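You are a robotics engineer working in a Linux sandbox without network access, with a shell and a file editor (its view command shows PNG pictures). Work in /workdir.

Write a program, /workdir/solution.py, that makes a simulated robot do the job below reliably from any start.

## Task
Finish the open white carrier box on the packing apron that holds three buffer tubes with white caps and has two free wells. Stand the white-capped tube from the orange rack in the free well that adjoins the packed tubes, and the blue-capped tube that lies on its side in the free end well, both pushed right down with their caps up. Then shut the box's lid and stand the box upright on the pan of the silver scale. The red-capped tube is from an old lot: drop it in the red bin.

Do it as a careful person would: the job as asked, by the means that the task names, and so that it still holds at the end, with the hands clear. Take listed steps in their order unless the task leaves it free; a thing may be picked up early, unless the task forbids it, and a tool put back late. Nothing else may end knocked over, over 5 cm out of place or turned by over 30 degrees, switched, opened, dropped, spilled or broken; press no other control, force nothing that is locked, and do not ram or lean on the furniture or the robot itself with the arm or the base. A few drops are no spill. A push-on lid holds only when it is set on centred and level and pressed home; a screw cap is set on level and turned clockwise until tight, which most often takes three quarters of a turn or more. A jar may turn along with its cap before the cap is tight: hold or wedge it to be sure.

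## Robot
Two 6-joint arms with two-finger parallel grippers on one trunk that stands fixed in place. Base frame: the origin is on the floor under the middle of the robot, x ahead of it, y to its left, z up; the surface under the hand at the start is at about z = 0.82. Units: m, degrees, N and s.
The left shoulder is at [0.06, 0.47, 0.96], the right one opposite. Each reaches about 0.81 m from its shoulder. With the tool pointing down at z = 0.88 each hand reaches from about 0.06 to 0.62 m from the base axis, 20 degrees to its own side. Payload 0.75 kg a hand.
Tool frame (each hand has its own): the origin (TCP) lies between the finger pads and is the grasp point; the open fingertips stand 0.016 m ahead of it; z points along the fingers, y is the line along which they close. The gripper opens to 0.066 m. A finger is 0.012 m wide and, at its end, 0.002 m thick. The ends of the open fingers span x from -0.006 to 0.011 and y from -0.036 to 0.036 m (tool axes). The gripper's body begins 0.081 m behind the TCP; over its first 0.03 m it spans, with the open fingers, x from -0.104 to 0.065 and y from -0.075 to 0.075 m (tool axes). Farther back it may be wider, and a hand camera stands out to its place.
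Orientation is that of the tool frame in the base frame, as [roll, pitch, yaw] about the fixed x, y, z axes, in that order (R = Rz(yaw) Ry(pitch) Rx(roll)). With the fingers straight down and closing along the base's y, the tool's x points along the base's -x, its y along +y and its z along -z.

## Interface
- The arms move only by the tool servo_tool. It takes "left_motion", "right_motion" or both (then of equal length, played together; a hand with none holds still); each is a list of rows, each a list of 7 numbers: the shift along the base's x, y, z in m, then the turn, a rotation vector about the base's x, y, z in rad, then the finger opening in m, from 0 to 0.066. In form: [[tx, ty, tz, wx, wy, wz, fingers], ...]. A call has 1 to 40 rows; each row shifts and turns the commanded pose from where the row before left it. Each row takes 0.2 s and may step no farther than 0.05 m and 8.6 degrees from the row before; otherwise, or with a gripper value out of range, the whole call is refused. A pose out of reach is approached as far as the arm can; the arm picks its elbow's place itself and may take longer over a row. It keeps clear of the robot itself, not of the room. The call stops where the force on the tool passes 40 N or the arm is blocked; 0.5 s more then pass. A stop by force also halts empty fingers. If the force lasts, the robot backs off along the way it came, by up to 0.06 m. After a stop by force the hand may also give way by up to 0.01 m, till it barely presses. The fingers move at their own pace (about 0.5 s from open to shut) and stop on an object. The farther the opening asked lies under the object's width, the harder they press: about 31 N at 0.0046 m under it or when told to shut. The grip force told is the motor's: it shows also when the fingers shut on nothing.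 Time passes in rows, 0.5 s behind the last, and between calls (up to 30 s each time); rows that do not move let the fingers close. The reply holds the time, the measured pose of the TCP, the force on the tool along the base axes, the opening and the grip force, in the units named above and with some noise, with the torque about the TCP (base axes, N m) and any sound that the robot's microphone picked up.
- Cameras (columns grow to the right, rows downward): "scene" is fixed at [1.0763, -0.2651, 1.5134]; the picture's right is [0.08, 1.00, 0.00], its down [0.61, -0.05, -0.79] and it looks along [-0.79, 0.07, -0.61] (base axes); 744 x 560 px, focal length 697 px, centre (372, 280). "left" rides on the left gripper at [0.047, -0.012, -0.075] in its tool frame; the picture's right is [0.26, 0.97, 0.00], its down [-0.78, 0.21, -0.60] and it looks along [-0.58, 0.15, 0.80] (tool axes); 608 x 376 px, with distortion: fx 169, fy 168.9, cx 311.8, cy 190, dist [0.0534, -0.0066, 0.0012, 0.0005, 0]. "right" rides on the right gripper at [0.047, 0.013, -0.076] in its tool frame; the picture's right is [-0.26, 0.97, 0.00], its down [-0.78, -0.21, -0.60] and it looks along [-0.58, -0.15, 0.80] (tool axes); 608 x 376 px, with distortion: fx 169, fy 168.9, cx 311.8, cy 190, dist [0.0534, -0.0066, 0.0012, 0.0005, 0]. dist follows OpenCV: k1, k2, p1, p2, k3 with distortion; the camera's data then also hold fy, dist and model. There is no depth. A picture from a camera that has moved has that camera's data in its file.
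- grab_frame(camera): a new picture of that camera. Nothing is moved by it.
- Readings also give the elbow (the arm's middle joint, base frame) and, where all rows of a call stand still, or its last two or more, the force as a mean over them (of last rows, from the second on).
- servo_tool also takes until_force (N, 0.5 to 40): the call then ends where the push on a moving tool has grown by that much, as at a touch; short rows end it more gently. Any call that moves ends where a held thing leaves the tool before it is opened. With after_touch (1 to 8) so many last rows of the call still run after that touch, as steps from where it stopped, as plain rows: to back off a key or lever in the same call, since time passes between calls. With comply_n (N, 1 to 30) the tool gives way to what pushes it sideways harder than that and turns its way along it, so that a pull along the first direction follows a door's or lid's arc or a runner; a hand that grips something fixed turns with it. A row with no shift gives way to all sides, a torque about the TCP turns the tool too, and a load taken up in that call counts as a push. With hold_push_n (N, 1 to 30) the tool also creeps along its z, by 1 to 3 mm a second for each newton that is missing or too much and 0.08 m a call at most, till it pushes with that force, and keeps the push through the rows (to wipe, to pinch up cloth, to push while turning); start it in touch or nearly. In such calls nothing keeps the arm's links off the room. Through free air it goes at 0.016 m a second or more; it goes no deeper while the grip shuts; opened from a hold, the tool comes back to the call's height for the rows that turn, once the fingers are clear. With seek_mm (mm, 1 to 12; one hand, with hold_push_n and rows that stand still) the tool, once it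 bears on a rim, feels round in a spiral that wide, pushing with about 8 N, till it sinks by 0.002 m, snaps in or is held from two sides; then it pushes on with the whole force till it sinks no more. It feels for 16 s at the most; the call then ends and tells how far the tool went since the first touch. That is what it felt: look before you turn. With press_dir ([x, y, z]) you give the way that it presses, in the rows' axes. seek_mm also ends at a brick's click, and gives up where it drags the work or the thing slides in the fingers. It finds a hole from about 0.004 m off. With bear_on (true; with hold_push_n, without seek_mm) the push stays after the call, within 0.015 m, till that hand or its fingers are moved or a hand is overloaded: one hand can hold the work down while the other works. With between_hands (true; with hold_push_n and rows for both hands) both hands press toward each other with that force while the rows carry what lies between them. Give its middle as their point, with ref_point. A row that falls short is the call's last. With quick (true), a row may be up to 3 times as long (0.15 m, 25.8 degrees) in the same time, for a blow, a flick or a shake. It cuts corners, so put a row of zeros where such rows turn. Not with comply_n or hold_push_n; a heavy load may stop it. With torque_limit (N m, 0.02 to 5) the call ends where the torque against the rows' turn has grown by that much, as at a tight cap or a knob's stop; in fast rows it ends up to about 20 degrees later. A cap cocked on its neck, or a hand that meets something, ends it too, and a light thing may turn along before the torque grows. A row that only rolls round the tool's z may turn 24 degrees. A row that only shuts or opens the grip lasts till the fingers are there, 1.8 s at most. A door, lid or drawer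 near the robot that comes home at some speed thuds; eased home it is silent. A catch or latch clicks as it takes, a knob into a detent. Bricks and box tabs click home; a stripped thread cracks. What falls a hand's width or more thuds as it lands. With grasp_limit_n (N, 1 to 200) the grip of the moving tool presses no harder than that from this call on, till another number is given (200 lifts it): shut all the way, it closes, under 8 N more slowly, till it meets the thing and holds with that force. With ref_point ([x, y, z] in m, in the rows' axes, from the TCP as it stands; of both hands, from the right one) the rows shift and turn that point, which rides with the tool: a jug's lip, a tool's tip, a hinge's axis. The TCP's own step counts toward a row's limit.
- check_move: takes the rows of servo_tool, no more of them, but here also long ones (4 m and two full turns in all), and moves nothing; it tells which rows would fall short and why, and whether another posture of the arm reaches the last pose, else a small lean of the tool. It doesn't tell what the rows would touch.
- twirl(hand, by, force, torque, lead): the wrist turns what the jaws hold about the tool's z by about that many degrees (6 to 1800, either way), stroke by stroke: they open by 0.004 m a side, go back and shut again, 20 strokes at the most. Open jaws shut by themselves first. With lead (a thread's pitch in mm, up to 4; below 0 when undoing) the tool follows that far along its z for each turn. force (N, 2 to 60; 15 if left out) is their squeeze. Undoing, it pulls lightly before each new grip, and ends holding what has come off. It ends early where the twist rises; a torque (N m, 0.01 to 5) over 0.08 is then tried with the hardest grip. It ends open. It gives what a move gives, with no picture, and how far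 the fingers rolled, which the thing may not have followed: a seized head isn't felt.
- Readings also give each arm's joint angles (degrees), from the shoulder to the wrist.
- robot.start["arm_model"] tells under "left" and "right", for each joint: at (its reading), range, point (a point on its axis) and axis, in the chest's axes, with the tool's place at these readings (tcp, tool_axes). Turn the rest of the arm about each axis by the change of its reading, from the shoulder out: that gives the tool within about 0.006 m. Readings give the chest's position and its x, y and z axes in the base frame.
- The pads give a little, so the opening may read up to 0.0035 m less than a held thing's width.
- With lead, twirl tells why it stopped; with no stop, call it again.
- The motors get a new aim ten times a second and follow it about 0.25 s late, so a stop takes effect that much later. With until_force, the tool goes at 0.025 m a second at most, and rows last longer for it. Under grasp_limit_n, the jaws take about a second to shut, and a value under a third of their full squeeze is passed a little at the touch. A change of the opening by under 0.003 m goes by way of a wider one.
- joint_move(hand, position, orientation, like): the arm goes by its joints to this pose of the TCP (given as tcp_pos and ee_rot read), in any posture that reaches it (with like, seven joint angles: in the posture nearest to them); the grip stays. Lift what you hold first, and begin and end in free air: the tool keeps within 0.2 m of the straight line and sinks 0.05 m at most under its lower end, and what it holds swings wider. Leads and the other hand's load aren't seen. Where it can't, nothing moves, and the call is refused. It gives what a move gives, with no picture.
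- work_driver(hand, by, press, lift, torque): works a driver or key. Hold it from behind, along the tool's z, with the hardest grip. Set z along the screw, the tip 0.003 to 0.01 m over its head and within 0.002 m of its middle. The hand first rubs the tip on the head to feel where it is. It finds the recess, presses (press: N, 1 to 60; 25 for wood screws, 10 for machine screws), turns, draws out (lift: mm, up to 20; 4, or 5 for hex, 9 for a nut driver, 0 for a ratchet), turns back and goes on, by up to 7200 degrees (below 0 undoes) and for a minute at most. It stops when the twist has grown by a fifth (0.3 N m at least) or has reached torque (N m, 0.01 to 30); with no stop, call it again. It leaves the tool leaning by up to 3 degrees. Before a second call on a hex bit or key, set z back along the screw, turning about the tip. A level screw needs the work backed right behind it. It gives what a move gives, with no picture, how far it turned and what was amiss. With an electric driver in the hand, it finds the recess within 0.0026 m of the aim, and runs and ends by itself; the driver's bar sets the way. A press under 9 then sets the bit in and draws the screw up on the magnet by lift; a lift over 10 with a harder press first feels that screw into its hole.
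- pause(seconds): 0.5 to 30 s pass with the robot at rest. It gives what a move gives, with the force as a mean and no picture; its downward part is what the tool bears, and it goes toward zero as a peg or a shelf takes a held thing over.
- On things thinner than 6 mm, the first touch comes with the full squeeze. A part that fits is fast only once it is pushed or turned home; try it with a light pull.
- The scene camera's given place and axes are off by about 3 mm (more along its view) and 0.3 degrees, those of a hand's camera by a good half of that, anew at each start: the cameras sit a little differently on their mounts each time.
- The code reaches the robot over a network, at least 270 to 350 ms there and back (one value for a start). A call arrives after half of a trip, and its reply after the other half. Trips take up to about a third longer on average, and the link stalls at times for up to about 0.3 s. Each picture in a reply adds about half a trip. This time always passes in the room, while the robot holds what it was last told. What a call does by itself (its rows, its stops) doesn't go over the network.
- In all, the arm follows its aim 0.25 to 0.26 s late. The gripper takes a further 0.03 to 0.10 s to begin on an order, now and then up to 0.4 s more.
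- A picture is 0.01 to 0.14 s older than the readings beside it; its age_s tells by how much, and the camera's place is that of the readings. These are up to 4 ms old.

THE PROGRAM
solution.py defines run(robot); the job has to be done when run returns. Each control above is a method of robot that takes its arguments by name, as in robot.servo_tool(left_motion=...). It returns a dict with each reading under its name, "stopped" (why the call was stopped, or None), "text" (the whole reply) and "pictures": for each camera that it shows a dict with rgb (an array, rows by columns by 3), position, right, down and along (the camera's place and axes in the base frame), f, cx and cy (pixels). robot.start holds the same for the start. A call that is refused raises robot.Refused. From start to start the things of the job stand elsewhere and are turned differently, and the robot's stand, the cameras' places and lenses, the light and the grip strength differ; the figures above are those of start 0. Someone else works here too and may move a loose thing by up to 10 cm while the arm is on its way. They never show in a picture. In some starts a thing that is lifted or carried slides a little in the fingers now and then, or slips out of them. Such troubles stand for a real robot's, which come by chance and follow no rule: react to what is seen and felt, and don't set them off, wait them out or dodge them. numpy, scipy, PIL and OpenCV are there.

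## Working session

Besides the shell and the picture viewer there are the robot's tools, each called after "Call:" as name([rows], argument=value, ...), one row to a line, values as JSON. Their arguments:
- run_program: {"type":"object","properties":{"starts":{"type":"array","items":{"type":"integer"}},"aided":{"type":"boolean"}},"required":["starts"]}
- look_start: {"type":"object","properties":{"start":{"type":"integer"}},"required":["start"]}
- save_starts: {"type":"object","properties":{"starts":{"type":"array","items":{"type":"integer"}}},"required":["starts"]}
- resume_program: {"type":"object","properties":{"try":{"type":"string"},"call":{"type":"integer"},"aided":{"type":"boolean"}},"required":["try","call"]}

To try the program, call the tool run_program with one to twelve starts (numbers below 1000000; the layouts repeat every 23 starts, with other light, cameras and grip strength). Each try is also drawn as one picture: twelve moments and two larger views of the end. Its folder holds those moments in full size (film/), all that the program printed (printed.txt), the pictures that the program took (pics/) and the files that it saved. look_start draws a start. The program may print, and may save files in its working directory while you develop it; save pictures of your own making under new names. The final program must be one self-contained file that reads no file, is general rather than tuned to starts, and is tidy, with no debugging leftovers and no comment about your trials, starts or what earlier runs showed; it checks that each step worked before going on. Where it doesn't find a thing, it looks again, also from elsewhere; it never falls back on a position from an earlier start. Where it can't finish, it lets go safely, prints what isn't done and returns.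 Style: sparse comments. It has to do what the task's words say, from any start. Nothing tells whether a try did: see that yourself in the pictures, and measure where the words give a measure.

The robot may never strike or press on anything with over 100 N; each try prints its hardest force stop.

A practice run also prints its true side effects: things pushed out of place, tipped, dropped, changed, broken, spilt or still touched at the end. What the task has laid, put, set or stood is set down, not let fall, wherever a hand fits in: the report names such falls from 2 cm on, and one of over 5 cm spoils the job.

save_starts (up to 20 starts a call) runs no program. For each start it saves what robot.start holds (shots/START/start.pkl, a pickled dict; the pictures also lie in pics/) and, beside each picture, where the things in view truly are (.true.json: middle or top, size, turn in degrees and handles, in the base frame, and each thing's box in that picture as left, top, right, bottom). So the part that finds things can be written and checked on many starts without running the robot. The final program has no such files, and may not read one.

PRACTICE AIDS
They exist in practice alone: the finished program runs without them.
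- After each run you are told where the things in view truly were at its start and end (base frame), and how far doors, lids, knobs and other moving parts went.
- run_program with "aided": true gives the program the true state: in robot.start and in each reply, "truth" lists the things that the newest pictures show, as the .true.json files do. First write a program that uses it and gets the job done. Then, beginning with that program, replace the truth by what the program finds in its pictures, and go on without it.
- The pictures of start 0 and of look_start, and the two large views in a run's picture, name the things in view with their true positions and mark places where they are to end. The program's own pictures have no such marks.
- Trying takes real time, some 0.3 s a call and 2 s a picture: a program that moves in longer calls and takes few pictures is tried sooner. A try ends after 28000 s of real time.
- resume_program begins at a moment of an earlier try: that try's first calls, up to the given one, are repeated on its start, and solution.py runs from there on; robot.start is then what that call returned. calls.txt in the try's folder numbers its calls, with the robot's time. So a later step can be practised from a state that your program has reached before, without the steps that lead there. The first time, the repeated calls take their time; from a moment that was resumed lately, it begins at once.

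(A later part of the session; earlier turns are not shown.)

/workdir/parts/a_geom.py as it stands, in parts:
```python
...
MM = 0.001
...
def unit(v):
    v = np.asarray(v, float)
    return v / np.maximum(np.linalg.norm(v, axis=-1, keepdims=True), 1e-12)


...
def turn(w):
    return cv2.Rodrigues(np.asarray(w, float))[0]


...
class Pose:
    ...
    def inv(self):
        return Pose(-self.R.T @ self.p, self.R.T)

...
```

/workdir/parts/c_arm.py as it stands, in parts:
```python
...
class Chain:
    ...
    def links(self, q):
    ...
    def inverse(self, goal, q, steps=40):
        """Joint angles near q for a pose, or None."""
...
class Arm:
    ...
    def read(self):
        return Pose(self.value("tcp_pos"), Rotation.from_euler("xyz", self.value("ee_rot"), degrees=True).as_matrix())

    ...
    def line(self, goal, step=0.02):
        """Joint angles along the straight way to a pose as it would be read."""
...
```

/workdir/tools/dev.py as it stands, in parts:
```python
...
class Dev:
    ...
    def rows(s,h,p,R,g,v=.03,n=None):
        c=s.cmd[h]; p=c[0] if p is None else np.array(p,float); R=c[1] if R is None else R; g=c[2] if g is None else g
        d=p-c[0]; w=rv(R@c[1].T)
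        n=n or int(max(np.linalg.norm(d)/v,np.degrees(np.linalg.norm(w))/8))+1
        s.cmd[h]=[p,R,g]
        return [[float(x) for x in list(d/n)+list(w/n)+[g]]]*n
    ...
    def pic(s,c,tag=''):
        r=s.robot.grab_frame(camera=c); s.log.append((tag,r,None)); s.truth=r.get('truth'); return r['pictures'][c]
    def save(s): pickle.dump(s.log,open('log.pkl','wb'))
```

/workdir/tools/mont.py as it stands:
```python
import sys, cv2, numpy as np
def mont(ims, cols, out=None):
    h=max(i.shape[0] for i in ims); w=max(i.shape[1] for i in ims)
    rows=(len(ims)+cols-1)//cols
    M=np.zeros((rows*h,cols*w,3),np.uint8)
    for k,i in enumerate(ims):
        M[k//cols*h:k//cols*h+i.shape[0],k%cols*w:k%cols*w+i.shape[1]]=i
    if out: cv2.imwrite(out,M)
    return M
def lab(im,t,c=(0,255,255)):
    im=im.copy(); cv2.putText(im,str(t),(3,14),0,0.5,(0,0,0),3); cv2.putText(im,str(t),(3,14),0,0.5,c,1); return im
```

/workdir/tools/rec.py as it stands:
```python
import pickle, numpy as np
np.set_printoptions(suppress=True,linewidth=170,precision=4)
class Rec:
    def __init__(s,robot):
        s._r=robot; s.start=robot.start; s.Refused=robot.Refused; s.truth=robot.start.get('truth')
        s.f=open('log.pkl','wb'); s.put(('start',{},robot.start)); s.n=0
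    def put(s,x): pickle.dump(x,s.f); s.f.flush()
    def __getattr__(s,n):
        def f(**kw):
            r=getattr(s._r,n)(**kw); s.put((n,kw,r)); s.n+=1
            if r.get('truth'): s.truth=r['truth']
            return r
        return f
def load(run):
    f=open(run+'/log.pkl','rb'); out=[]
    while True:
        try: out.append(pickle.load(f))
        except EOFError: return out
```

Call:
run_program(starts=[0,3], aided=true)

```text
start 0: the program ran to its end; ended at 72 s after 42 calls; force stops 0; side effects: none; picture: runs/006_start0/film.png
truly, at the start (base frame, m): packed small tube middle [0.636, -0.112, 0.846], turned -90.0 degrees; fourth well of the carrier box in dial pocket 3 top [0.4, 0.065, 0.822], turned -90.0 degrees; loose small tube middle [0.433, -0.073, 0.826], turned 0.0 degrees; last well of the carrier box in dial pocket 3 top [0.4, 0.05, 0.822], turned -90.0 degrees; box lid middle [0.417, 0.08, 0.883], turned to 120.0 degrees (shut 0.0, open 115.0); carrier box middle [0.4, 0.08, 0.845], turned -90.0 degrees; check scale pan top [0.368, -0.18, 0.838], turned -90.0 degrees; red-capped old-lot tube middle [0.53, -0.331, 0.83], turned -101.0 degrees; reject bin middle [0.351, -0.458, 0.855], turned 18.0 degrees; packed small tube middle [0.4, 0.08, 0.845], turned -16.0 degrees; packed small tube middle [0.4, 0.095, 0.845], turned -53.0 degrees; packed small tube middle [0.4, 0.11, 0.845], turned -90.0 degrees; check scale tare button middle [0.292, -0.225, 0.839], slid to -0.0 (shut 0.0, open 0.002); check scale middle [0.35, -0.18, 0.829], turned -90.0 degrees; box lid middle [0.567, 0.0, 0.889], turned to 120.0 degrees (shut 0.0, open 115.0); carrier box middle [0.55, 0.0, 0.851], turned -90.0 degrees
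truly, at the end (base frame, m): packed small tube middle [0.636, -0.112, 0.846], turned -90.0 degrees; fourth well of the carrier box in dial pocket 3 top [0.4, 0.065, 0.822], turned -90.0 degrees; loose small tube middle [0.433, -0.073, 0.826], turned 0.0 degrees; last well of the carrier box in dial pocket 3 top [0.4, 0.05, 0.822], turned -90.0 degrees; box lid middle [0.417, 0.08, 0.883], turned to 120.0 degrees (shut 0.0, open 115.0); carrier box middle [0.4, 0.08, 0.845], turned -90.0 degrees; check scale pan top [0.368, -0.18, 0.838], turned -90.0 degrees; red-capped old-lot tube middle [0.53, -0.331, 0.83], turned -101.0 degrees; reject bin middle [0.351, -0.458, 0.855], turned 18.0 degrees; check scale middle [0.35, -0.18, 0.829], turned -90.0 degrees; carrier box middle [0.55, 0.0, 0.851], turned -90.0 degrees; box lid middle [0.567, 0.0, 0.889], turned to 120.0 degrees (shut 0.0, open 115.0); check scale tare button middle [0.292, -0.225, 0.839], slid to -0.0 (shut 0.0, open 0.002); packed small tube middle [0.4, 0.08, 0.845], turned -16.0 degrees; packed small tube middle [0.4, 0.095, 0.845], turned -53.0 degrees; packed small tube middle [0.4, 0.11, 0.845], turned -90.0 degrees
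truly, parts that move: box lid turns from 0 (shut) to 115 (open) degrees: 120 at the start, 120 to 120 on the way, 120 at the end; check scale tare button slides from 0 (shut) to 2 (open) mm: -0 at the start, -0 to -0 on the way, -0 at the end; box lid turns from 0 (shut) to 115 (open) degrees: 120 at the start, 120 to 120 on the way, 120 at the end; check button slides from 0 (shut) to 4 (open) mm: -0 at the start, -0 to -0 on the way, -0 at the end; box lid turns from 0 (shut) to 115 (open) degrees: 120 at the start, 120 to 120 on the way, 120 at the end; printer lid turns from 0 (shut) to 105 (open) degrees: -0 at the start, -0 to -0 on the way, -0 at the end; print button slides from 0 (shut) to 4 (open) mm: -0 at the start, -0 to -0 on the way, -0 at the end
4.  34.  76. -37.  35.  53.] err [-1.5 -0.4 -2.8] [ 0.3  0.2 -0.1] c [ 0.2 -0.  -1.5 -0.3  1.   0.3] w [0.2  0.87 0.2  0.26 0.14 0.22] 
r [ 64.  35.  76. -38.  34.  54.] err [-1.5 -0.5 -1.3] [0.1 0.  0.1] c [ 0.1  0.  -1.7 -0.1  1.1  0.1] w [0.24 0.87 0.32 0.38 0.19 0.37] 
r [ 64.  35.  77. -38.  33.  55.] err [ 1.2 -1.1  1.2] [-0.2  0.  -0.4] c [ 0.2  0.1 -1.7 -0.1  1.1  0. ] w [0.22 0.87 0.33 0.37 0.21 0.33] 
r [ 64.  35.  76. -38.  33.  55.] err [ 0.1 -1.  -1.8] [-0.1 -0.2 -0.1] c [ 0.2  0.  -1.7 -0.1  1.1 -0. ] w [0.22 0.87 0.34 0.37 0.22 0.35] 
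r [ 64.  35.  76. -38.  33.  55.] err [-0.6  0.6  0.3] [-0.1  0.2  0.6] c [ 0.1  0.  -1.7  0.1  1.  -0. ] w [0.19 0.87 0.34 0.3  0.2  0.35] 
r [ 64.  35.  77. -39.  33.  55.] err [-0.5  1.6 -1.4] [ 0.1 -0.3 -0.3] c [ 0.1 -0.1 -1.5 -0.2  0.9  0.1] w [0.19 1.05 0.45 0.21 0.23 0.38] 
r [ 64.  35.  77. -38.  33.  55.] err [ 0.7 -1.1 -2.6] [-0.2 -0.2  0.5] c [ 0.2 -0.2 -1.5 -0.2  0.9  0.3] w [0.19 1.09 0.44 0.19 0.23 0.34] 
r [ 64.  35.  76. -38.  34.  54.] err [ 0.2  0.8 -1.9] [-0.1 -0.2  0.1] c [ 0.1 -0.3 -1.4 -0.2  0.8  0.3] w [0.18 1.14 0.4  0.19 0.2  0.34] 
r [ 64.  35.  77. -38.  33.  55.] err [ 0.2 -0.4 -1.7] [ 0.  -0.1 -0.3] c [ 0.2 -0.4 -1.4 -0.3  0.9  0.3] w [0.17 1.15 0.39 0.2  0.19 0.32] 
r [ 64.  35.  77. -39.  33.  55.] err [0.3 0.8 0.4] [ 0.1  0.2 -0.1] c [ 0.2 -0.4 -1.4 -0.2  0.9  0.3] w [0.18 1.15 0.4  0.19 0.19 0.32] 
r [ 67.  34.  85. -79.  32.  97.] err [ 0.9 -0.5 -1.4] [ 0.   0.3 -0.4] c [ 0.3 -0.4 -1.7  1.   1.1 -1.3] w [0.18 1.15 0.4  0.19 0.19 0.32] 
r [ 54.  22.  78. -11.  47.  19.] err [-3.6  3.3  4.2] [ 1.1 -0.3  0.9] c [ 0.2 -0.4 -0.8 -0.7  0.2  0.8] w [0.18 1.15 0.4  0.19 0.19 0.32] 
r [31. 34. 77.  6. 23. -9.] err [-1.3 -2.2 -2.2] [ 0.9 -0.8  0.2] c [ 0.6 -0.4 -0.8 -3.2 -0.8  3.6] w [0.18 1.15 0.4  0.19 0.19 0.32] 
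r [18. 19. 81. -3. 71. 19.] err [ 5.3 -3.6  6.1] [-1.7  2.5 -2. ] c [ 0.2  0.1 -0.7 -0.5  0.2  0.4] w [0.18 1.14 0.4  0.18 0.2  0.31] 
r [18. 25. 88. -4. 57. 19.] err [-2.3 -2.2 -4.1] [ 0.1 -0.5  0.1] c [ 0.5  0.1 -1.3 -0.9  0.6  0.9] w [0.18 1.14 0.4  0.18 0.19 0.3 ] 
r [32. 24. 68. -5. 79. 32.] err [1.3 2.3 2.6] [-0.3  0.3 -0.1] c [ 0.2 -0.4 -0.2 -0.4 -0.1  0.5] w [0.17 1.15 0.38 0.17 0.18 0.3 ] 
r [ 35.  20.  77.  22.  69. 120.] err [-1.1 -1.5 -1.8] [ 0.1  1.7 -0.5] c [-0.3 -0.5  0.2  1.3 -0.8 -1.2] w [0.17 1.15 0.38 0.17 0.18 0.3 ] 
r [ 37.  30.  88.  26.  50. 112.] err [-1.6 -1.6 -1.6] [ 0.3  0.5 -0.4] c [-0.5 -0.3 -0.4  2.  -0.4 -2.1] w [0.17 1.16 0.38 0.17 0.18 0.31]

start 3: the program ran to its end; ended at 78 s after 42 calls; force stops 0; side effects: none; picture: runs/006_start3/film.png
truly, at the start (base frame, m): packed small tube middle [0.636, -0.062, 0.846], turned -90.0 degrees; fourth well of the carrier box in dial pocket 3 top [0.4, 0.115, 0.822], turned -90.0 degrees; loose small tube middle [0.433, -0.023, 0.826], turned 0.0 degrees; last well of the carrier box in dial pocket 3 top [0.4, 0.1, 0.822], turned -90.0 degrees; box lid middle [0.417, 0.13, 0.883], turned to 120.0 degrees (shut 0.0, open 115.0); carrier box middle [0.4, 0.13, 0.845], turned -90.0 degrees; check scale pan top [0.368, -0.13, 0.838], turned -90.0 degrees; red-capped old-lot tube middle [0.53, -0.281, 0.83], turned -101.0 degrees; reject bin middle [0.298, -0.388, 0.855], turned -175.0 degrees; check scale tare button middle [0.292, -0.175, 0.839], slid to -0.0 (shut 0.0, open 0.002); check scale middle [0.35, -0.13, 0.829], turned -90.0 degrees; packed small tube middle [0.4, 0.13, 0.845], turned -16.0 degrees; packed small tube middle [0.4, 0.145, 0.845],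 turned -53.0 degrees; packed small tube middle [0.4, 0.16, 0.845], turned -90.0 degrees; box lid middle [0.567, 0.05, 0.889], turned to 120.0 degrees (shut 0.0, open 115.0); carrier box middle [0.55, 0.05, 0.851], turned -90.0 degrees
truly, at the end (base frame, m): packed small tube middle [0.636, -0.062, 0.846], turned -90.0 degrees; fourth well of the carrier box in dial pocket 3 top [0.4, 0.115, 0.822], turned -90.0 degrees; loose small tube middle [0.433, -0.023, 0.826], turned 0.0 degrees; last well of the carrier box in dial pocket 3 top [0.4, 0.1, 0.822], turned -90.0 degrees; box lid middle [0.417, 0.13, 0.883], turned to 120.0 degrees (shut 0.0, open 115.0); carrier box middle [0.4, 0.13, 0.845], turned -90.0 degrees; check scale pan top [0.368, -0.13, 0.838], turned -90.0 degrees; red-capped old-lot tube middle [0.53, -0.281, 0.83], turned -101.0 degrees; reject bin middle [0.298, -0.388, 0.855], turned -175.0 degrees; check scale middle [0.35, -0.13, 0.829], turned -90.0 degrees; carrier box middle [0.55, 0.05, 0.851], turned -90.0 degrees; box lid middle [0.567, 0.05, 0.889], turned to 120.0 degrees (shut 0.0, open 115.0); check scale tare button middle [0.292, -0.175, 0.839], slid to -0.0 (shut 0.0, open 0.002); packed small tube middle [0.4, 0.13, 0.845], turned -16.0 degrees; packed small tube middle [0.4, 0.145, 0.845], turned -53.0 degrees; tube rack middle [0.645, -0.115, 0.831], turned -94.0 degrees
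truly, parts that move: box lid turns from 0 (shut) to 115 (open) degrees: 120 at the start, 120 to 120 on the way, 120 at the end; check scale tare button slides from 0 (shut) to 2 (open) mm: -0 at the start, -0 to -0 on the way, -0 at the end; box lid turns from 0 (shut) to 115 (open) degrees: 120 at the start, 120 to 120 on the way, 120 at the end; check button slides from 0 (shut) to 4 (open) mm: -0 at the start, -0 to -0 on the way, -0 at the end; box lid turns from 0 (shut) to 115 (open) degrees: 120 at the start, 120 to 120 on the way, 120 at the end; printer lid turns from 0 (shut) to 105 (open) degrees: -0 at the start, -0 to -0 on the way, -0 at the end
7] 
r [ 66.  44.  58. -33.  42.  49.] err [ 0.1  1.1 -0.7] [-0.1  0.  -0. ] c [ 0.1  0.  -1.8 -0.4  1.   0.4] w [0.2  0.91 0.66 0.26 0.39 0.16] 
r [ 66.  44.  58. -33.  42.  49.] err [0.5 1.2 1.1] [ 0.2  0.4 -0.1] c [ 0.1  0.  -1.8 -0.2  1.2  0.2] w [0.2  0.91 0.66 0.26 0.31 0.15] 
r [ 66.  45.  59. -34.  41.  50.] err [ 0.1  0.5 -1.5] [ 0.1 -0.1  0.1] c [ 0.1 -0.1 -1.7 -0.3  1.2  0.3] w [0.2  0.91 0.67 0.26 0.3  0.15] 
r [ 66.  45.  59. -34.  41.  50.] err [0.5 0.7 1.2] [ 0.1 -0.1 -0.2] c [ 0.2 -0.1 -1.5 -0.5  1.1  0.4] w [0.2  0.97 0.54 0.08 0.24 0.07] 
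r [ 66.  45.  58. -34.  41.  50.] err [-0.1  0.1 -0.6] [ 0.2 -0.1  0.1] c [ 0.2 -0.1 -1.6 -0.5  1.2  0.5] w [0.21 0.97 0.52 0.11 0.2  0.11] 
r [ 66.  45.  59. -34.  41.  50.] err [ 0.  -2.3 -8.3] [-0.2 -0.8  0.4] c [ 0.3 -0.3 -1.8 -0.6  1.3  0.6] w [0.22 1.04 0.48 0.13 0.22 0.12] 
r [ 66.  45.  59. -34.  41.  50.] err [ 1.6 -1.4 -1. ] [-0.5 -0.1  0.2] c [ 0.3 -0.3 -1.8 -0.6  1.2  0.6] w [0.21 1.05 0.48 0.16 0.2  0.12] 
r [ 66.  45.  58. -34.  42.  50.] err [-0.9  0.7 -1.9] [-0.1 -0.1  0.1] c [ 0.2 -0.4 -1.8 -0.5  1.2  0.5] w [0.2  1.07 0.47 0.18 0.2  0.13] 
r [ 66.  45.  59. -34.  41.  50.] err [0.4 0.3 1.1] [ 0.  0. -0.] c [ 0.2 -0.4 -1.7 -0.5  1.1  0.6] w [0.19 1.07 0.49 0.19 0.21 0.15] 
r [ 66.  45.  59. -34.  41.  50.] err [0.5 0.7 0.8] [ 0.  0. -0.] c [ 0.2 -0.5 -1.6 -0.6  1.1  0.6] w [0.19 1.07 0.51 0.2  0.21 0.16] 
r [ 69.  43.  68. -68.  36.  86.] err [ 0.9 -1.  -1.1] [-0.2  0.4  0. ] c [ 0.3 -0.5 -2.   0.7  1.2 -0.6] w [0.19 1.07 0.51 0.2  0.21 0.16] 
r [ 57.  31.  63. -12.  53.  22.] err [-1.1  3.6  3.7] [ 1.  -0.3  0.2] c [ 0.4 -0.9 -0.5 -0.8  0.3  0.8] w [0.19 1.07 0.51 0.19 0.21 0.16] 
r [36. 40. 67. -2. 28.  2.] err [-2.1 -0.6 -0.5] [ 0.8 -0.3  0.4] c [ 0.6 -0.6 -1.  -2.7  0.3  3. ] w [0.19 1.08 0.51 0.19 0.21 0.16] 
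r [24. 22. 75. -4. 74. 25.] err [ 2.7 -3.9  7.4] [-1.6  1.6 -1.5] c [ 0.2 -0.1 -0.7 -0.4  0.1  0.6] w [0.19 1.07 0.51 0.19 0.21 0.15] 
r [24. 29. 83. -5. 60. 26.] err [-2.2 -0.8 -1.9] [ 0.2 -0.2 -0.3] c [ 0.3  0.1 -1.4 -0.7  0.6  0.5] w [0.19 1.08 0.51 0.18 0.21 0.16] 
r [36. 31. 57. -6. 84. 37.] err [-0.8  1.   0.2] [-0.1 -0.2  0.2] c [ 0.2  0.  -1.2 -0.7  0.3  0.6] w [0.19 1.08 0.51 0.18 0.2  0.16] 
r [ 40.  27.  67.  20.  71. 126.] err [ 0.6  0.7 -4.2] [ 0.5  2.2 -0.3] c [-0.6 -0.9  0.2  1.7 -0.8 -1.2] w [0.19 1.08 0.51 0.18 0.21 0.16] 
r [ 42.  36.  78.  24.  52. 119.] err [ 0.4 -2.7  2.4] [ 0.7 -0.1 -0.6] c [-0.5 -0.2 -0.8  1.9  0.  -1.7] w [0.19 1.11 0.51 0.18 0.21 0.16]
```

```bash
cd /workdir; cat $(ls -d runs/* | tail -1)/printed.txt
```

```text
l [47. 22. 74.  0. 83. 47.] err [-3.9  2.8 -3. ] [ 0.1 -0.6 -0. ] c [ 0.   0.4 -1.3 -0.3  0.3  0.1] w [0.2  1.05 0.32 0.24 0.33 0.25] 
l [47. 21. 87. -5. 63. 29.] err [ 0.1 -0.8 -1. ] [-0.2 -0.2 -0.2] c [ 0.1  0.2 -1.1 -0.6  0.4  0.4] w [0.2  1.13 0.32 0.27 0.33 0.25] 
l [ 62.  17. 104. -55.  49.  97.] err [ 0.4 -0.2 -0.8] [-0.1  0.4 -0.1] c [ 0.   0.2 -1.4  0.2  0.6 -0.2] w [0.2  1.13 0.32 0.27 0.34 0.24] 
l [ 66.  20. 110. -79.  54. 120.] err [-0.2 -1.4  1.3] [-0.3  0.1  0.1] c [-0.1  0.2 -1.3  0.3  0.7 -0.2] w [0.2  1.13 0.32 0.27 0.34 0.24] 
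l [ 41.  -2. 117.  -9.  35.  17.] err [ 1.2 -0.1  5.5] [-0.9 -0.1  0.3] c [ 0.6  0.5 -0.5 -1.9 -0.2  2. ] w [0.2  1.12 0.32 0.26 0.35 0.22] 
l [ 23.   6. 119.  51.  43. -91.] err [-4.9  2.4 -6.5] [-2.2 -1.8  1.1] c [ 0.7 -0.3  0.1  0.4 -2.3 -0.5] w [0.2  1.11 0.32 0.26 0.32 0.22] 
l [  31.   -3.  144.  -42.  -26. -151.] err [-6.4 -6.1 10.8] [ 0.6 -1.1 -0.5] c [-0.9  1.7 -0.1 -0.2 -3.1 -0.8] w [0.19 1.07 0.32 0.27 0.33 0.22] 
l [ 21. -19. 114.   9.  67. -26.] err [12.6  3.3 -3.6] [-0.2  0.8  0.4] c [ 1.  -0.1  0.5 -1.4 -1.7  1.3] w [0.19 1.07 0.31 0.26 0.35 0.23] 
r [ 64.  36.  60. -20.  42.  29.] err [ -2.9  -2.7 -11.4] [ 0.6 -1.1  0.6] c [ 0.1  0.1 -1.8 -1.   0.9  1.1] w [0.2  0.91 0.5  0.26 0.33 0.24] 
r [ 66.  44.  57. -32.  44.  48.] err [ 1.3 -0.6  0.9] [-0.3  0.3 -0.4] c [ 0.2  0.2 -1.9 -0.5  1.   0.5] w [0.2  0.91 0.5  0.26 0.36 0.17] 
r [ 66.  44.  58. -33.  42.  49.] err [ 0.1  1.1 -0.7] [-0.1  0.  -0. ] c [ 0.1  0.  -1.8 -0.4  1.   0.4] w [0.2  0.91 0.66 0.26 0.39 0.16] 
r [ 66.  44.  58. -33.  42.  49.] err [0.5 1.2 1.1] [ 0.2  0.4 -0.1] c [ 0.1  0.  -1.8 -0.2  1.2  0.2] w [0.2  0.91 0.66 0.26 0.31 0.15] 
r [ 66.  45.  59. -34.  41.  50.] err [ 0.1  0.5 -1.5] [ 0.1 -0.1  0.1] c [ 0.1 -0.1 -1.7 -0.3  1.2  0.3] w [0.2  0.91 0.67 0.26 0.3  0.15] 
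r [ 66.  45.  59. -34.  41.  50.] err [0.5 0.7 1.2] [ 0.1 -0.1 -0.2] c [ 0.2 -0.1 -1.5 -0.5  1.1  0.4] w [0.2  0.97 0.54 0.08 0.24 0.07] 
r [ 66.  45.  58. -34.  41.  50.] err [-0.1  0.1 -0.6] [ 0.2 -0.1  0.1] c [ 0.2 -0.1 -1.6 -0.5  1.2  0.5] w [0.21 0.97 0.52 0.11 0.2  0.11] 
r [ 66.  45.  59. -34.  41.  50.] err [ 0.  -2.3 -8.3] [-0.2 -0.8  0.4] c [ 0.3 -0.3 -1.8 -0.6  1.3  0.6] w [0.22 1.04 0.48 0.13 0.22 0.12] 
r [ 66.  45.  59. -34.  41.  50.] err [ 1.6 -1.4 -1. ] [-0.5 -0.1  0.2] c [ 0.3 -0.3 -1.8 -0.6  1.2  0.6] w [0.21 1.05 0.48 0.16 0.2  0.12] 
r [ 66.  45.  58. -34.  42.  50.] err [-0.9  0.7 -1.9] [-0.1 -0.1  0.1] c [ 0.2 -0.4 -1.8 -0.5  1.2  0.5] w [0.2  1.07 0.47 0.18 0.2  0.13] 
r [ 66.  45.  59. -34.  41.  50.] err [0.4 0.3 1.1] [ 0.  0. -0.] c [ 0.2 -0.4 -1.7 -0.5  1.1  0.6] w [0.19 1.07 0.49 0.19 0.21 0.15] 
r [ 66.  45.  59. -34.  41.  50.] err [0.5 0.7 0.8] [ 0.  0. -0.] c [ 0.2 -0.5 -1.6 -0.6  1.1  0.6] w [0.19 1.07 0.51 0.2  0.21 0.16] 
r [ 69.  43.  68. -68.  36.  86.] err [ 0.9 -1.  -1.1] [-0.2  0.4  0. ] c [ 0.3 -0.5 -2.   0.7  1.2 -0.6] w [0.19 1.07 0.51 0.2  0.21 0.16] 
r [ 57.  31.  63. -12.  53.  22.] err [-1.1  3.6  3.7] [ 1.  -0.3  0.2] c [ 0.4 -0.9 -0.5 -0.8  0.3  0.8] w [0.19 1.07 0.51 0.19 0.21 0.16] 
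r [36. 40. 67. -2. 28.  2.] err [-2.1 -0.6 -0.5] [ 0.8 -0.3  0.4] c [ 0.6 -0.6 -1.  -2.7  0.3  3. ] w [0.19 1.08 0.51 0.19 0.21 0.16] 
r [24. 22. 75. -4. 74. 25.] err [ 2.7 -3.9  7.4] [-1.6  1.6 -1.5] c [ 0.2 -0.1 -0.7 -0.4  0.1  0.6] w [0.19 1.07 0.51 0.19 0.21 0.15] 
r [24. 29. 83. -5. 60. 26.] err [-2.2 -0.8 -1.9] [ 0.2 -0.2 -0.3] c [ 0.3  0.1 -1.4 -0.7  0.6  0.5] w [0.19 1.08 0.51 0.18 0.21 0.16] 
r [36. 31. 57. -6. 84. 37.] err [-0.8  1.   0.2] [-0.1 -0.2  0.2] c [ 0.2  0.  -1.2 -0.7  0.3  0.6] w [0.19 1.08 0.51 0.18 0.2  0.16] 
r [ 40.  27.  67.  20.  71. 126.] err [ 0.6  0.7 -4.2] [ 0.5  2.2 -0.3] c [-0.6 -0.9  0.2  1.7 -0.8 -1.2] w [0.19 1.08 0.51 0.18 0.21 0.16] 
r [ 42.  36.  78.  24.  52. 119.] err [ 0.4 -2.7  2.4] [ 0.7 -0.1 -0.6] c [-0.5 -0.2 -0.8  1.9  0.  -1.7] w [0.19 1.11 0.51 0.18 0.21 0.16] 
```

```bash
cd /workdir; cat > tools/fitplay.py <<'E'
import sys; sys.path.insert(0,'/workdir/tools')
from rec import load
exec(open('/workdir/parts/a_geom.py').read()); exec(open('/workdir/parts/c_arm.py').read())
class Rig: pass
for run in sys.argv[1:]:
  L=load(run)
  for side in ('left','right'):
    rig=Rig(); rig.state=L[0][2]; a=Arm(rig,side); cmd=a.read; q0=a.q; rows=[];ys=[]
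    R0=cmd.R
    for n,kw,r in L[1:]:
        if n!='servo_tool' or side+'_motion' not in kw: continue
        cs=[]
        for row in kw[side+'_motion']: cmd=Pose(cmd.p+row[:3],turn(row[3:6])@cmd.R); cs.append(cmd)
        rig.state=r; q=a.q; qc=a.chain.inverse(cmd,q); went=q-q0; q0=q
        way=np.sign(went)
        if len(cs)>3:
            qp=a.chain.inverse(cs[-2],qc); way=np.sign(qc-qp)
        now,ax,pt=a.chain.links(q); J=np.vstack([np.cross(ax,now.p-pt).T,ax.T]); Ji=np.linalg.inv(J)
        Rrel=now.R@R0.T
        for j in range(6):
            if abs(np.degrees(went[j]))<.15 or way[j]!=np.sign(went[j]): continue
            e=np.eye(6)[j]
            rows.append(np.r_[e*way[j],Ji[j,:3]*1e-3*57.3,Ji[j,3:],Ji[j,3:]@Rrel,e*J[2,j],e]); ys.append(np.degrees(qc-q)[j])
    A=np.array(rows); y=np.array(ys)
    for name,idx in (('w+c',list(range(6))+list(range(21,27))),('w+base',range(12)),('w+tool',list(range(9))+[12,13,14]),('w+grav',list(range(6))+list(range(15,21))),('w+base+grav',list(range(12))+list(range(15,21))),('w+tool+grav',list(range(9))+list(range(12,21)))):
        idx=list(idx); B=A[:,idx]; x=np.linalg.solve(B.T@B+1e-3*np.eye(len(idx)),B.T@y)
        print(run[-6:],side,name,len(y),'rms %.2f'%np.std(y-B@x),x.round(1) if 'grav' in name and '+tool' in name or name=='w+base+grav' else '')
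    print('  start rot',L[0][2][side+'_ee_rot'])
E
python3 tools/fitplay.py runs/006*; python3 -c "
import sys,json; sys.path.insert(0,'tools')
from mont import *
import glob
f=sorted(glob.glob('runs/006_start3/pics/*.png'))[3:]
print(len(f))
mont([lab(cv2.imread(x)[0:290,70:540],x[-13:-4]) for x in f],4,'v/a.png')
"
```

```text
start0 left w+c 46 rms 0.92 
start0 left w+base 46 rms 0.98 
start0 left w+tool 46 rms 0.35 
start0 left w+grav 46 rms 0.81 
start0 left w+base+grav 46 rms 0.80 [-0.2  0.8 -0.3  0.2 -0.8  0.1 -0.8 -1.3  0.7  0.1 -0.3 -0.4  0.  -0.8 -0.4 -2.1 23.3  0. ]
start0 left w+tool+grav 46 rms 0.20 [  0.1   0.9   0.5   0.3   0.1   0.4   1.7  -1.4 -10.7   1.1   0.6  -0.1   0.    2.7   0.7   2.9   1.    0. ]
  start rot [179.2, -0.4, 179.9]
start0 right w+c 98 rms 0.75 
start0 right w+base 98 rms 0.62 
start0 right w+tool 98 rms 0.41 
start0 right w+grav 98 rms 0.75 
start0 right w+base+grav 98 rms 0.51 [  0.    1.1   0.4   0.    0.2   0.2  -3.2  -2.2 -11.9  -0.8   1.6  -0.9   0.    1.8   3.7  21.4   1.9  -0.1]
start0 right w+tool+grav 98 rms 0.24 [ 0.2  1.1  0.3  0.1  0.2  0.3  1.   1.4 -8.2 -0.9  0.8  0.   0.   2.7  0.3  1.9  3.8 -0. ]
  start rot [-179.5, -0.5, -180.0]
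start3 left w+c 45 rms 0.79 
start3 left w+base 45 rms 0.77 
start3 left w+tool 45 rms 0.26 
start3 left w+grav 45 rms 0.69 
start3 left w+base+grav 45 rms 0.60 [-0.2  0.8 -0.2  0.3 -0.5  0.3 -1.   0.8 -4.3  0.8  0.2  0.1  0.   0.   1.3 -0.6 19.9 -0. ]
start3 left w+tool+grav 45 rms 0.11 [ 0.2  0.9  0.3  0.3  0.3  0.3  2.6 -1.5 -7.1  1.   0.4 -0.1  0.   2.4  0.4  2.4  1.2 -0. ]
  start rot [179.4, -0.2, 180.0]
start3 right w+c 97 rms 0.69 
start3 right w+base 97 rms 0.60 
start3 right w+tool 97 rms 0.41 
start3 right w+grav 97 rms 0.67 
start3 right w+base+grav 97 rms 0.47 [  0.1   1.3   0.6   0.1   0.2   0.1  -0.7  -0.  -10.6  -0.5   1.2  -0.9   0.    2.4   2.4  17.9  -2.4   0.1]
start3 right w+tool+grav 97 rms 0.20 [ 0.2  1.2  0.5  0.2  0.1  0.1  0.8  0.2 -7.3 -1.   0.7 -0.1  0.   2.3  1.4  1.5  0.8 -0. ]
  start rot [-179.3, -0.3, -180.0]
14
```

View /workdir/v/a.png

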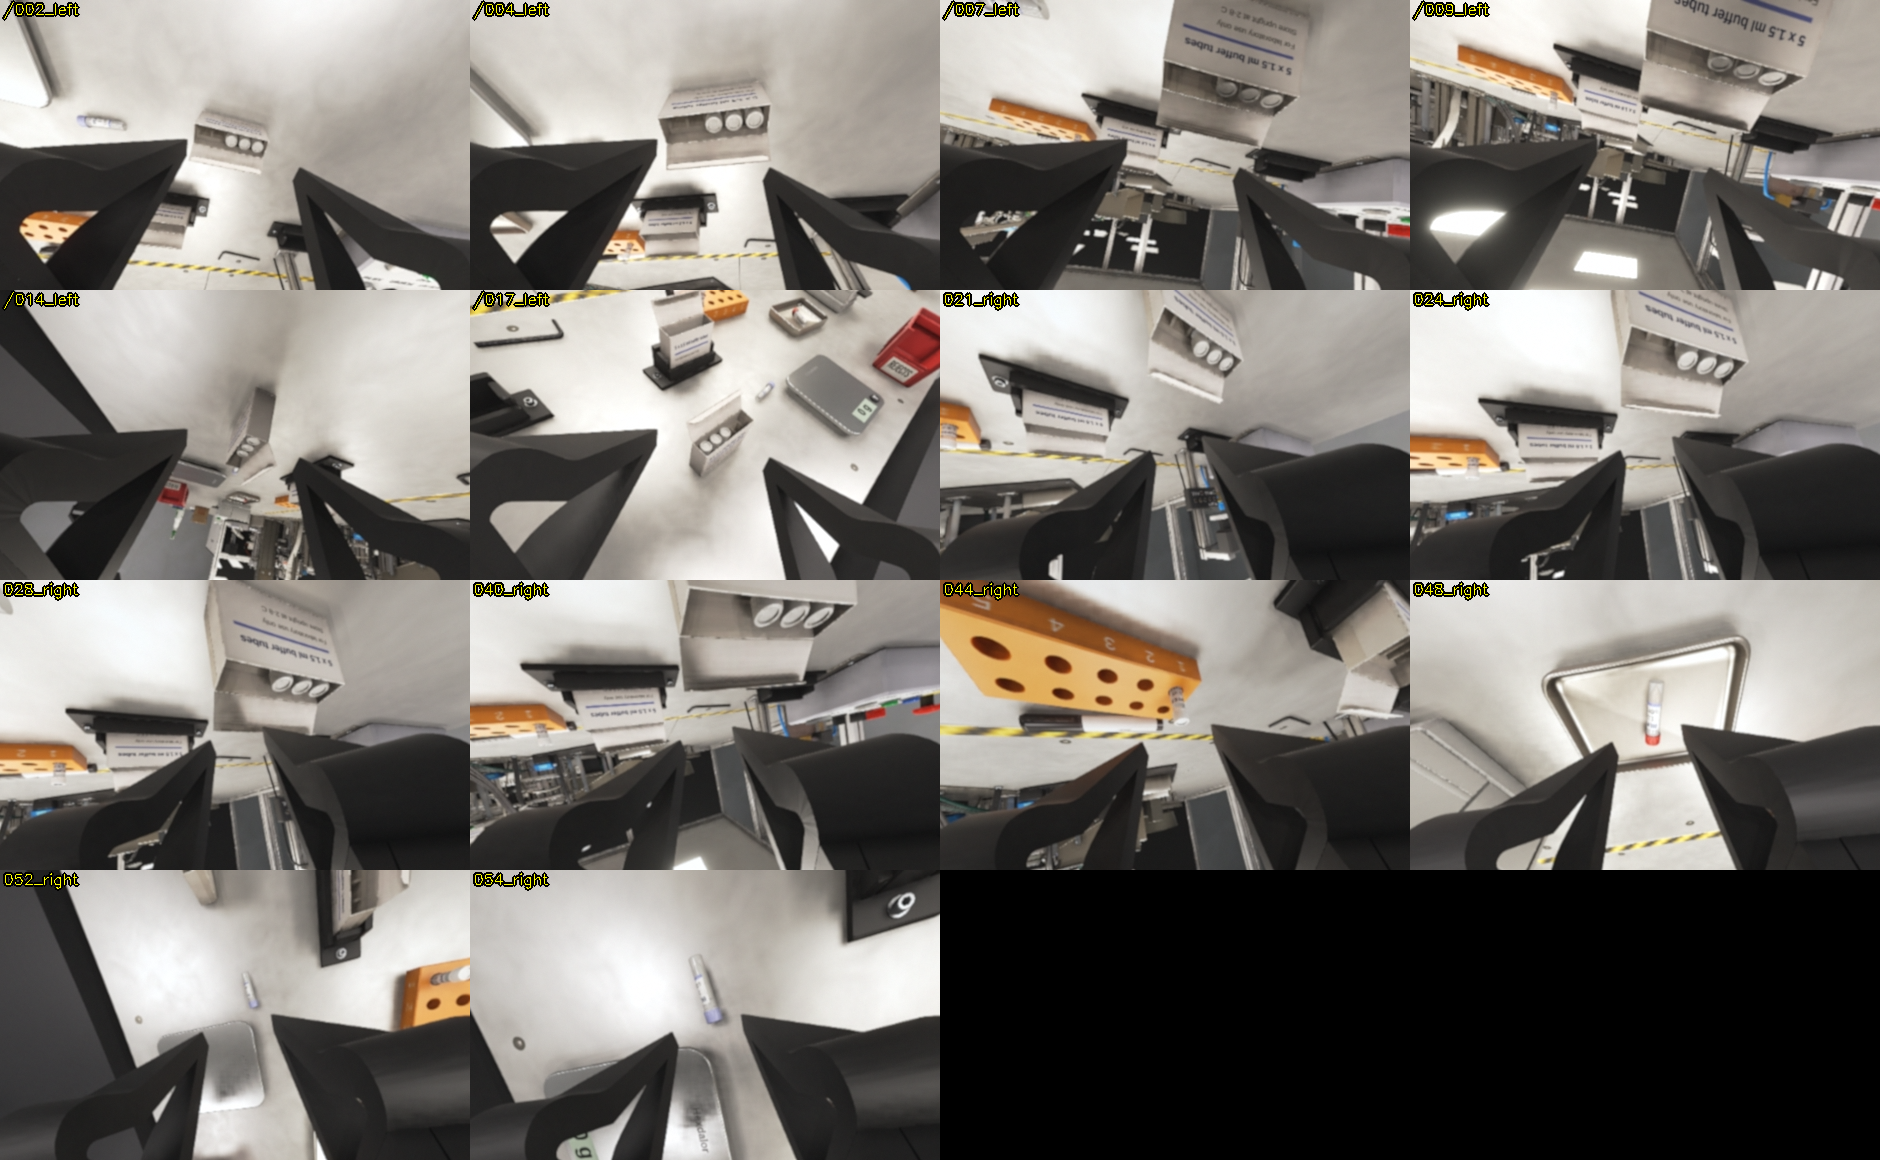

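```bash
cd /workdir; cat > parts/b_view.py <<'E'


# ---------------------------------------------------------------- pictures

GREY, BLUE, RED, ORANGE = range(4)


class View:
    """A picture with its camera; `pose` may be corrected once something known is seen."""

    def __init__(self, picture):
        self.rgb = np.asarray(picture["rgb"])
        self.height, self.width = self.rgb.shape[:2]
        axes = np.array([picture["right"], picture["down"], picture["along"]]).T
        self.pose = Pose(picture["position"], Rotation.from_matrix(axes).as_matrix())
        self.f = np.array([picture["f"], picture.get("fy", picture["f"])])
        self.centre = np.array([picture["cx"], picture["cy"]]) - 0.5
        self.dist = np.array(picture.get("dist", np.zeros(5)), float)
        self.free = np.ones((self.height, self.width), np.uint8)
        image = cv2.GaussianBlur(self.rgb.astype(np.float32), (0, 0), 0.6)
        r, g, b = cv2.split(np.log(image + 25))
        grey = np.log(image.mean(axis=2) + 25)
        self.channels = [grey, 2 * (b - (r + g) / 2), r - (g + b) / 2, (r + g) / 2 - b]
        self._slopes = {}

    def project(self, points, pose=None):
        c = (pose or self.pose).inv @ points
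        xy = c[..., :2] / np.maximum(c[..., 2:], 1e-4)
        x, y = xy[..., 0], xy[..., 1]
        r2 = np.minimum(x * x + y * y, 5.5)
        k1, k2, p1, p2, k3 = self.dist
        bent = xy * (1 + r2 * (k1 + r2 * (k2 + r2 * k3)))[..., None]
        x, y = np.clip(x, -2.4, 2.4), np.clip(y, -2.4, 2.4)
        bent += np.stack([2 * p1 * x * y + p2 * (r2 + 2 * x * x), p1 * (r2 + 2 * y * y) + 2 * p2 * x * y], -1)
        return np.clip(bent * self.f + self.centre, -3000, 3000)

    def ray(self, pixels):
        pixels = np.asarray(pixels, float)
        xy = ((pixels - self.centre) / self.f).reshape(-1, 1, 2)
        xy = cv2.undistortPoints(xy, np.eye(3), self.dist).reshape(pixels.shape)
        return unit(np.concatenate([xy, np.ones_like(xy[..., :1])], -1) @ self.pose.R.T)

    def onto(self, pixels, z):
        ray = self.ray(pixels)
        return self.pose.p + ray * (z - self.pose.p[2]) / np.minimum(ray[..., 2:], -1e-3)

    def sees(self, pixels, margin=2):
        u, v = np.round(pixels[..., 0]).astype(int), np.round(pixels[..., 1]).astype(int)
        inside = (u >= margin) & (u < self.width - margin) & (v >= margin) & (v < self.height - margin)
        return inside & (self.free[np.clip(v, 0, self.height - 1), np.clip(u, 0, self.width - 1)] > 0)

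    def slopes(self, blur):
        if blur not in self._slopes:
            soft = [cv2.GaussianBlur(c, (0, 0), blur) for c in self.channels]
            self._slopes[blur] = np.array([np.dstack([cv2.Sobel(c, -1, 1, 0), cv2.Sobel(c, -1, 0, 1)]) / 8 for c in soft])
        return self._slopes[blur]


def sample(image, pixels, method=cv2.INTER_LINEAR):
    pixels = np.asarray(pixels, np.float32)
    grid = pixels.reshape(-1, pixels.shape[-2] if pixels.ndim > 1 else 1, 2)
    out = cv2.remap(image, grid, None, method, borderMode=cv2.BORDER_REPLICATE)
    return out.reshape(pixels.shape[:-1] + image.shape[2:])
E
cat > tools/env.py <<'E'
import sys,glob,pickle,json,time; sys.path.insert(0,'/workdir/tools')
from rec import load
from mont import mont,lab
for _f in sorted(glob.glob('/workdir/parts/*.py')): exec(compile(open(_f).read(),_f,'exec'))
def start(i): return pickle.load(open(f'/workdir/shots/{i}/start.pkl','rb'))
def readpose(s,h): return Pose(s[h+'_tcp_pos'],Rotation.from_euler('xyz',s[h+'_ee_rot'],degrees=True).as_matrix())
def frames(run):
    L=load(run); st=L[0][2]; out=[]
    for k,(n,kw,r) in enumerate(L):
        if 'left_tcp_pos' in r: st=r
        if n=='grab_frame': out.append((k,kw['camera'],r['pictures'][kw['camera']],st,r.get('truth')))
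    return out
def bgr(v): return np.ascontiguousarray(v.rgb[...,::-1])
E
cat > t.py <<'E'
exec(open('/workdir/tools/env.py').read())
ims=[]
for i,h in ((0,'left'),(1,'left'),(0,'right'),(4,'right')):
    s=start(i); v=View(s['pictures'][h]); v.pose=readpose(s,h).inv@v.pose
    print(v.pose.p,v.pose.R.T.round(3).tolist())
    sg=1 if h=='left' else -1
    k=6
    zz,xx=np.mgrid[-80*k:25*k,-35*k:45*k]/k*MM
    P=np.dstack([xx,np.full_like(xx,sg*.033),zz])
    im=sample(bgr(v),v.project(P),cv2.INTER_CUBIC); im=(255*(im/255.)**.45).astype(np.uint8)
    for z in range(-80,25,10): cv2.line(im,(0,(z+80)*k),(80*k,(z+80)*k),(0,160,0),1); cv2.putText(im,str(z),(0,(z+80)*k),0,.4,(0,0,255))
    for x in range(-30,45,10): cv2.line(im,((x+35)*k,0),((x+35)*k,105*k),(0,160,0),1); cv2.putText(im,str(x),((x+35)*k,620),0,.4,(0,0,255))
    ims.append(im)
mont(ims,4,'v/a.png')
E
python3 t.py
```

```text
[ 0.0465 -0.0134 -0.075 ] [[0.256, 0.967, 0.001], [-0.775, 0.206, -0.597], [-0.577, 0.153, 0.802]]
[ 0.0482 -0.0121 -0.0744] [[0.258, 0.966, 0.0], [-0.774, 0.207, -0.598], [-0.578, 0.154, 0.801]]
[ 0.0463  0.0118 -0.0755] [[-0.256, 0.967, 0.0], [-0.775, -0.205, -0.598], [-0.578, -0.153, 0.802]]
[ 0.047   0.0122 -0.0753] [[-0.256, 0.967, 0.001], [-0.776, -0.205, -0.597], [-0.576, -0.154, 0.803]]
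```

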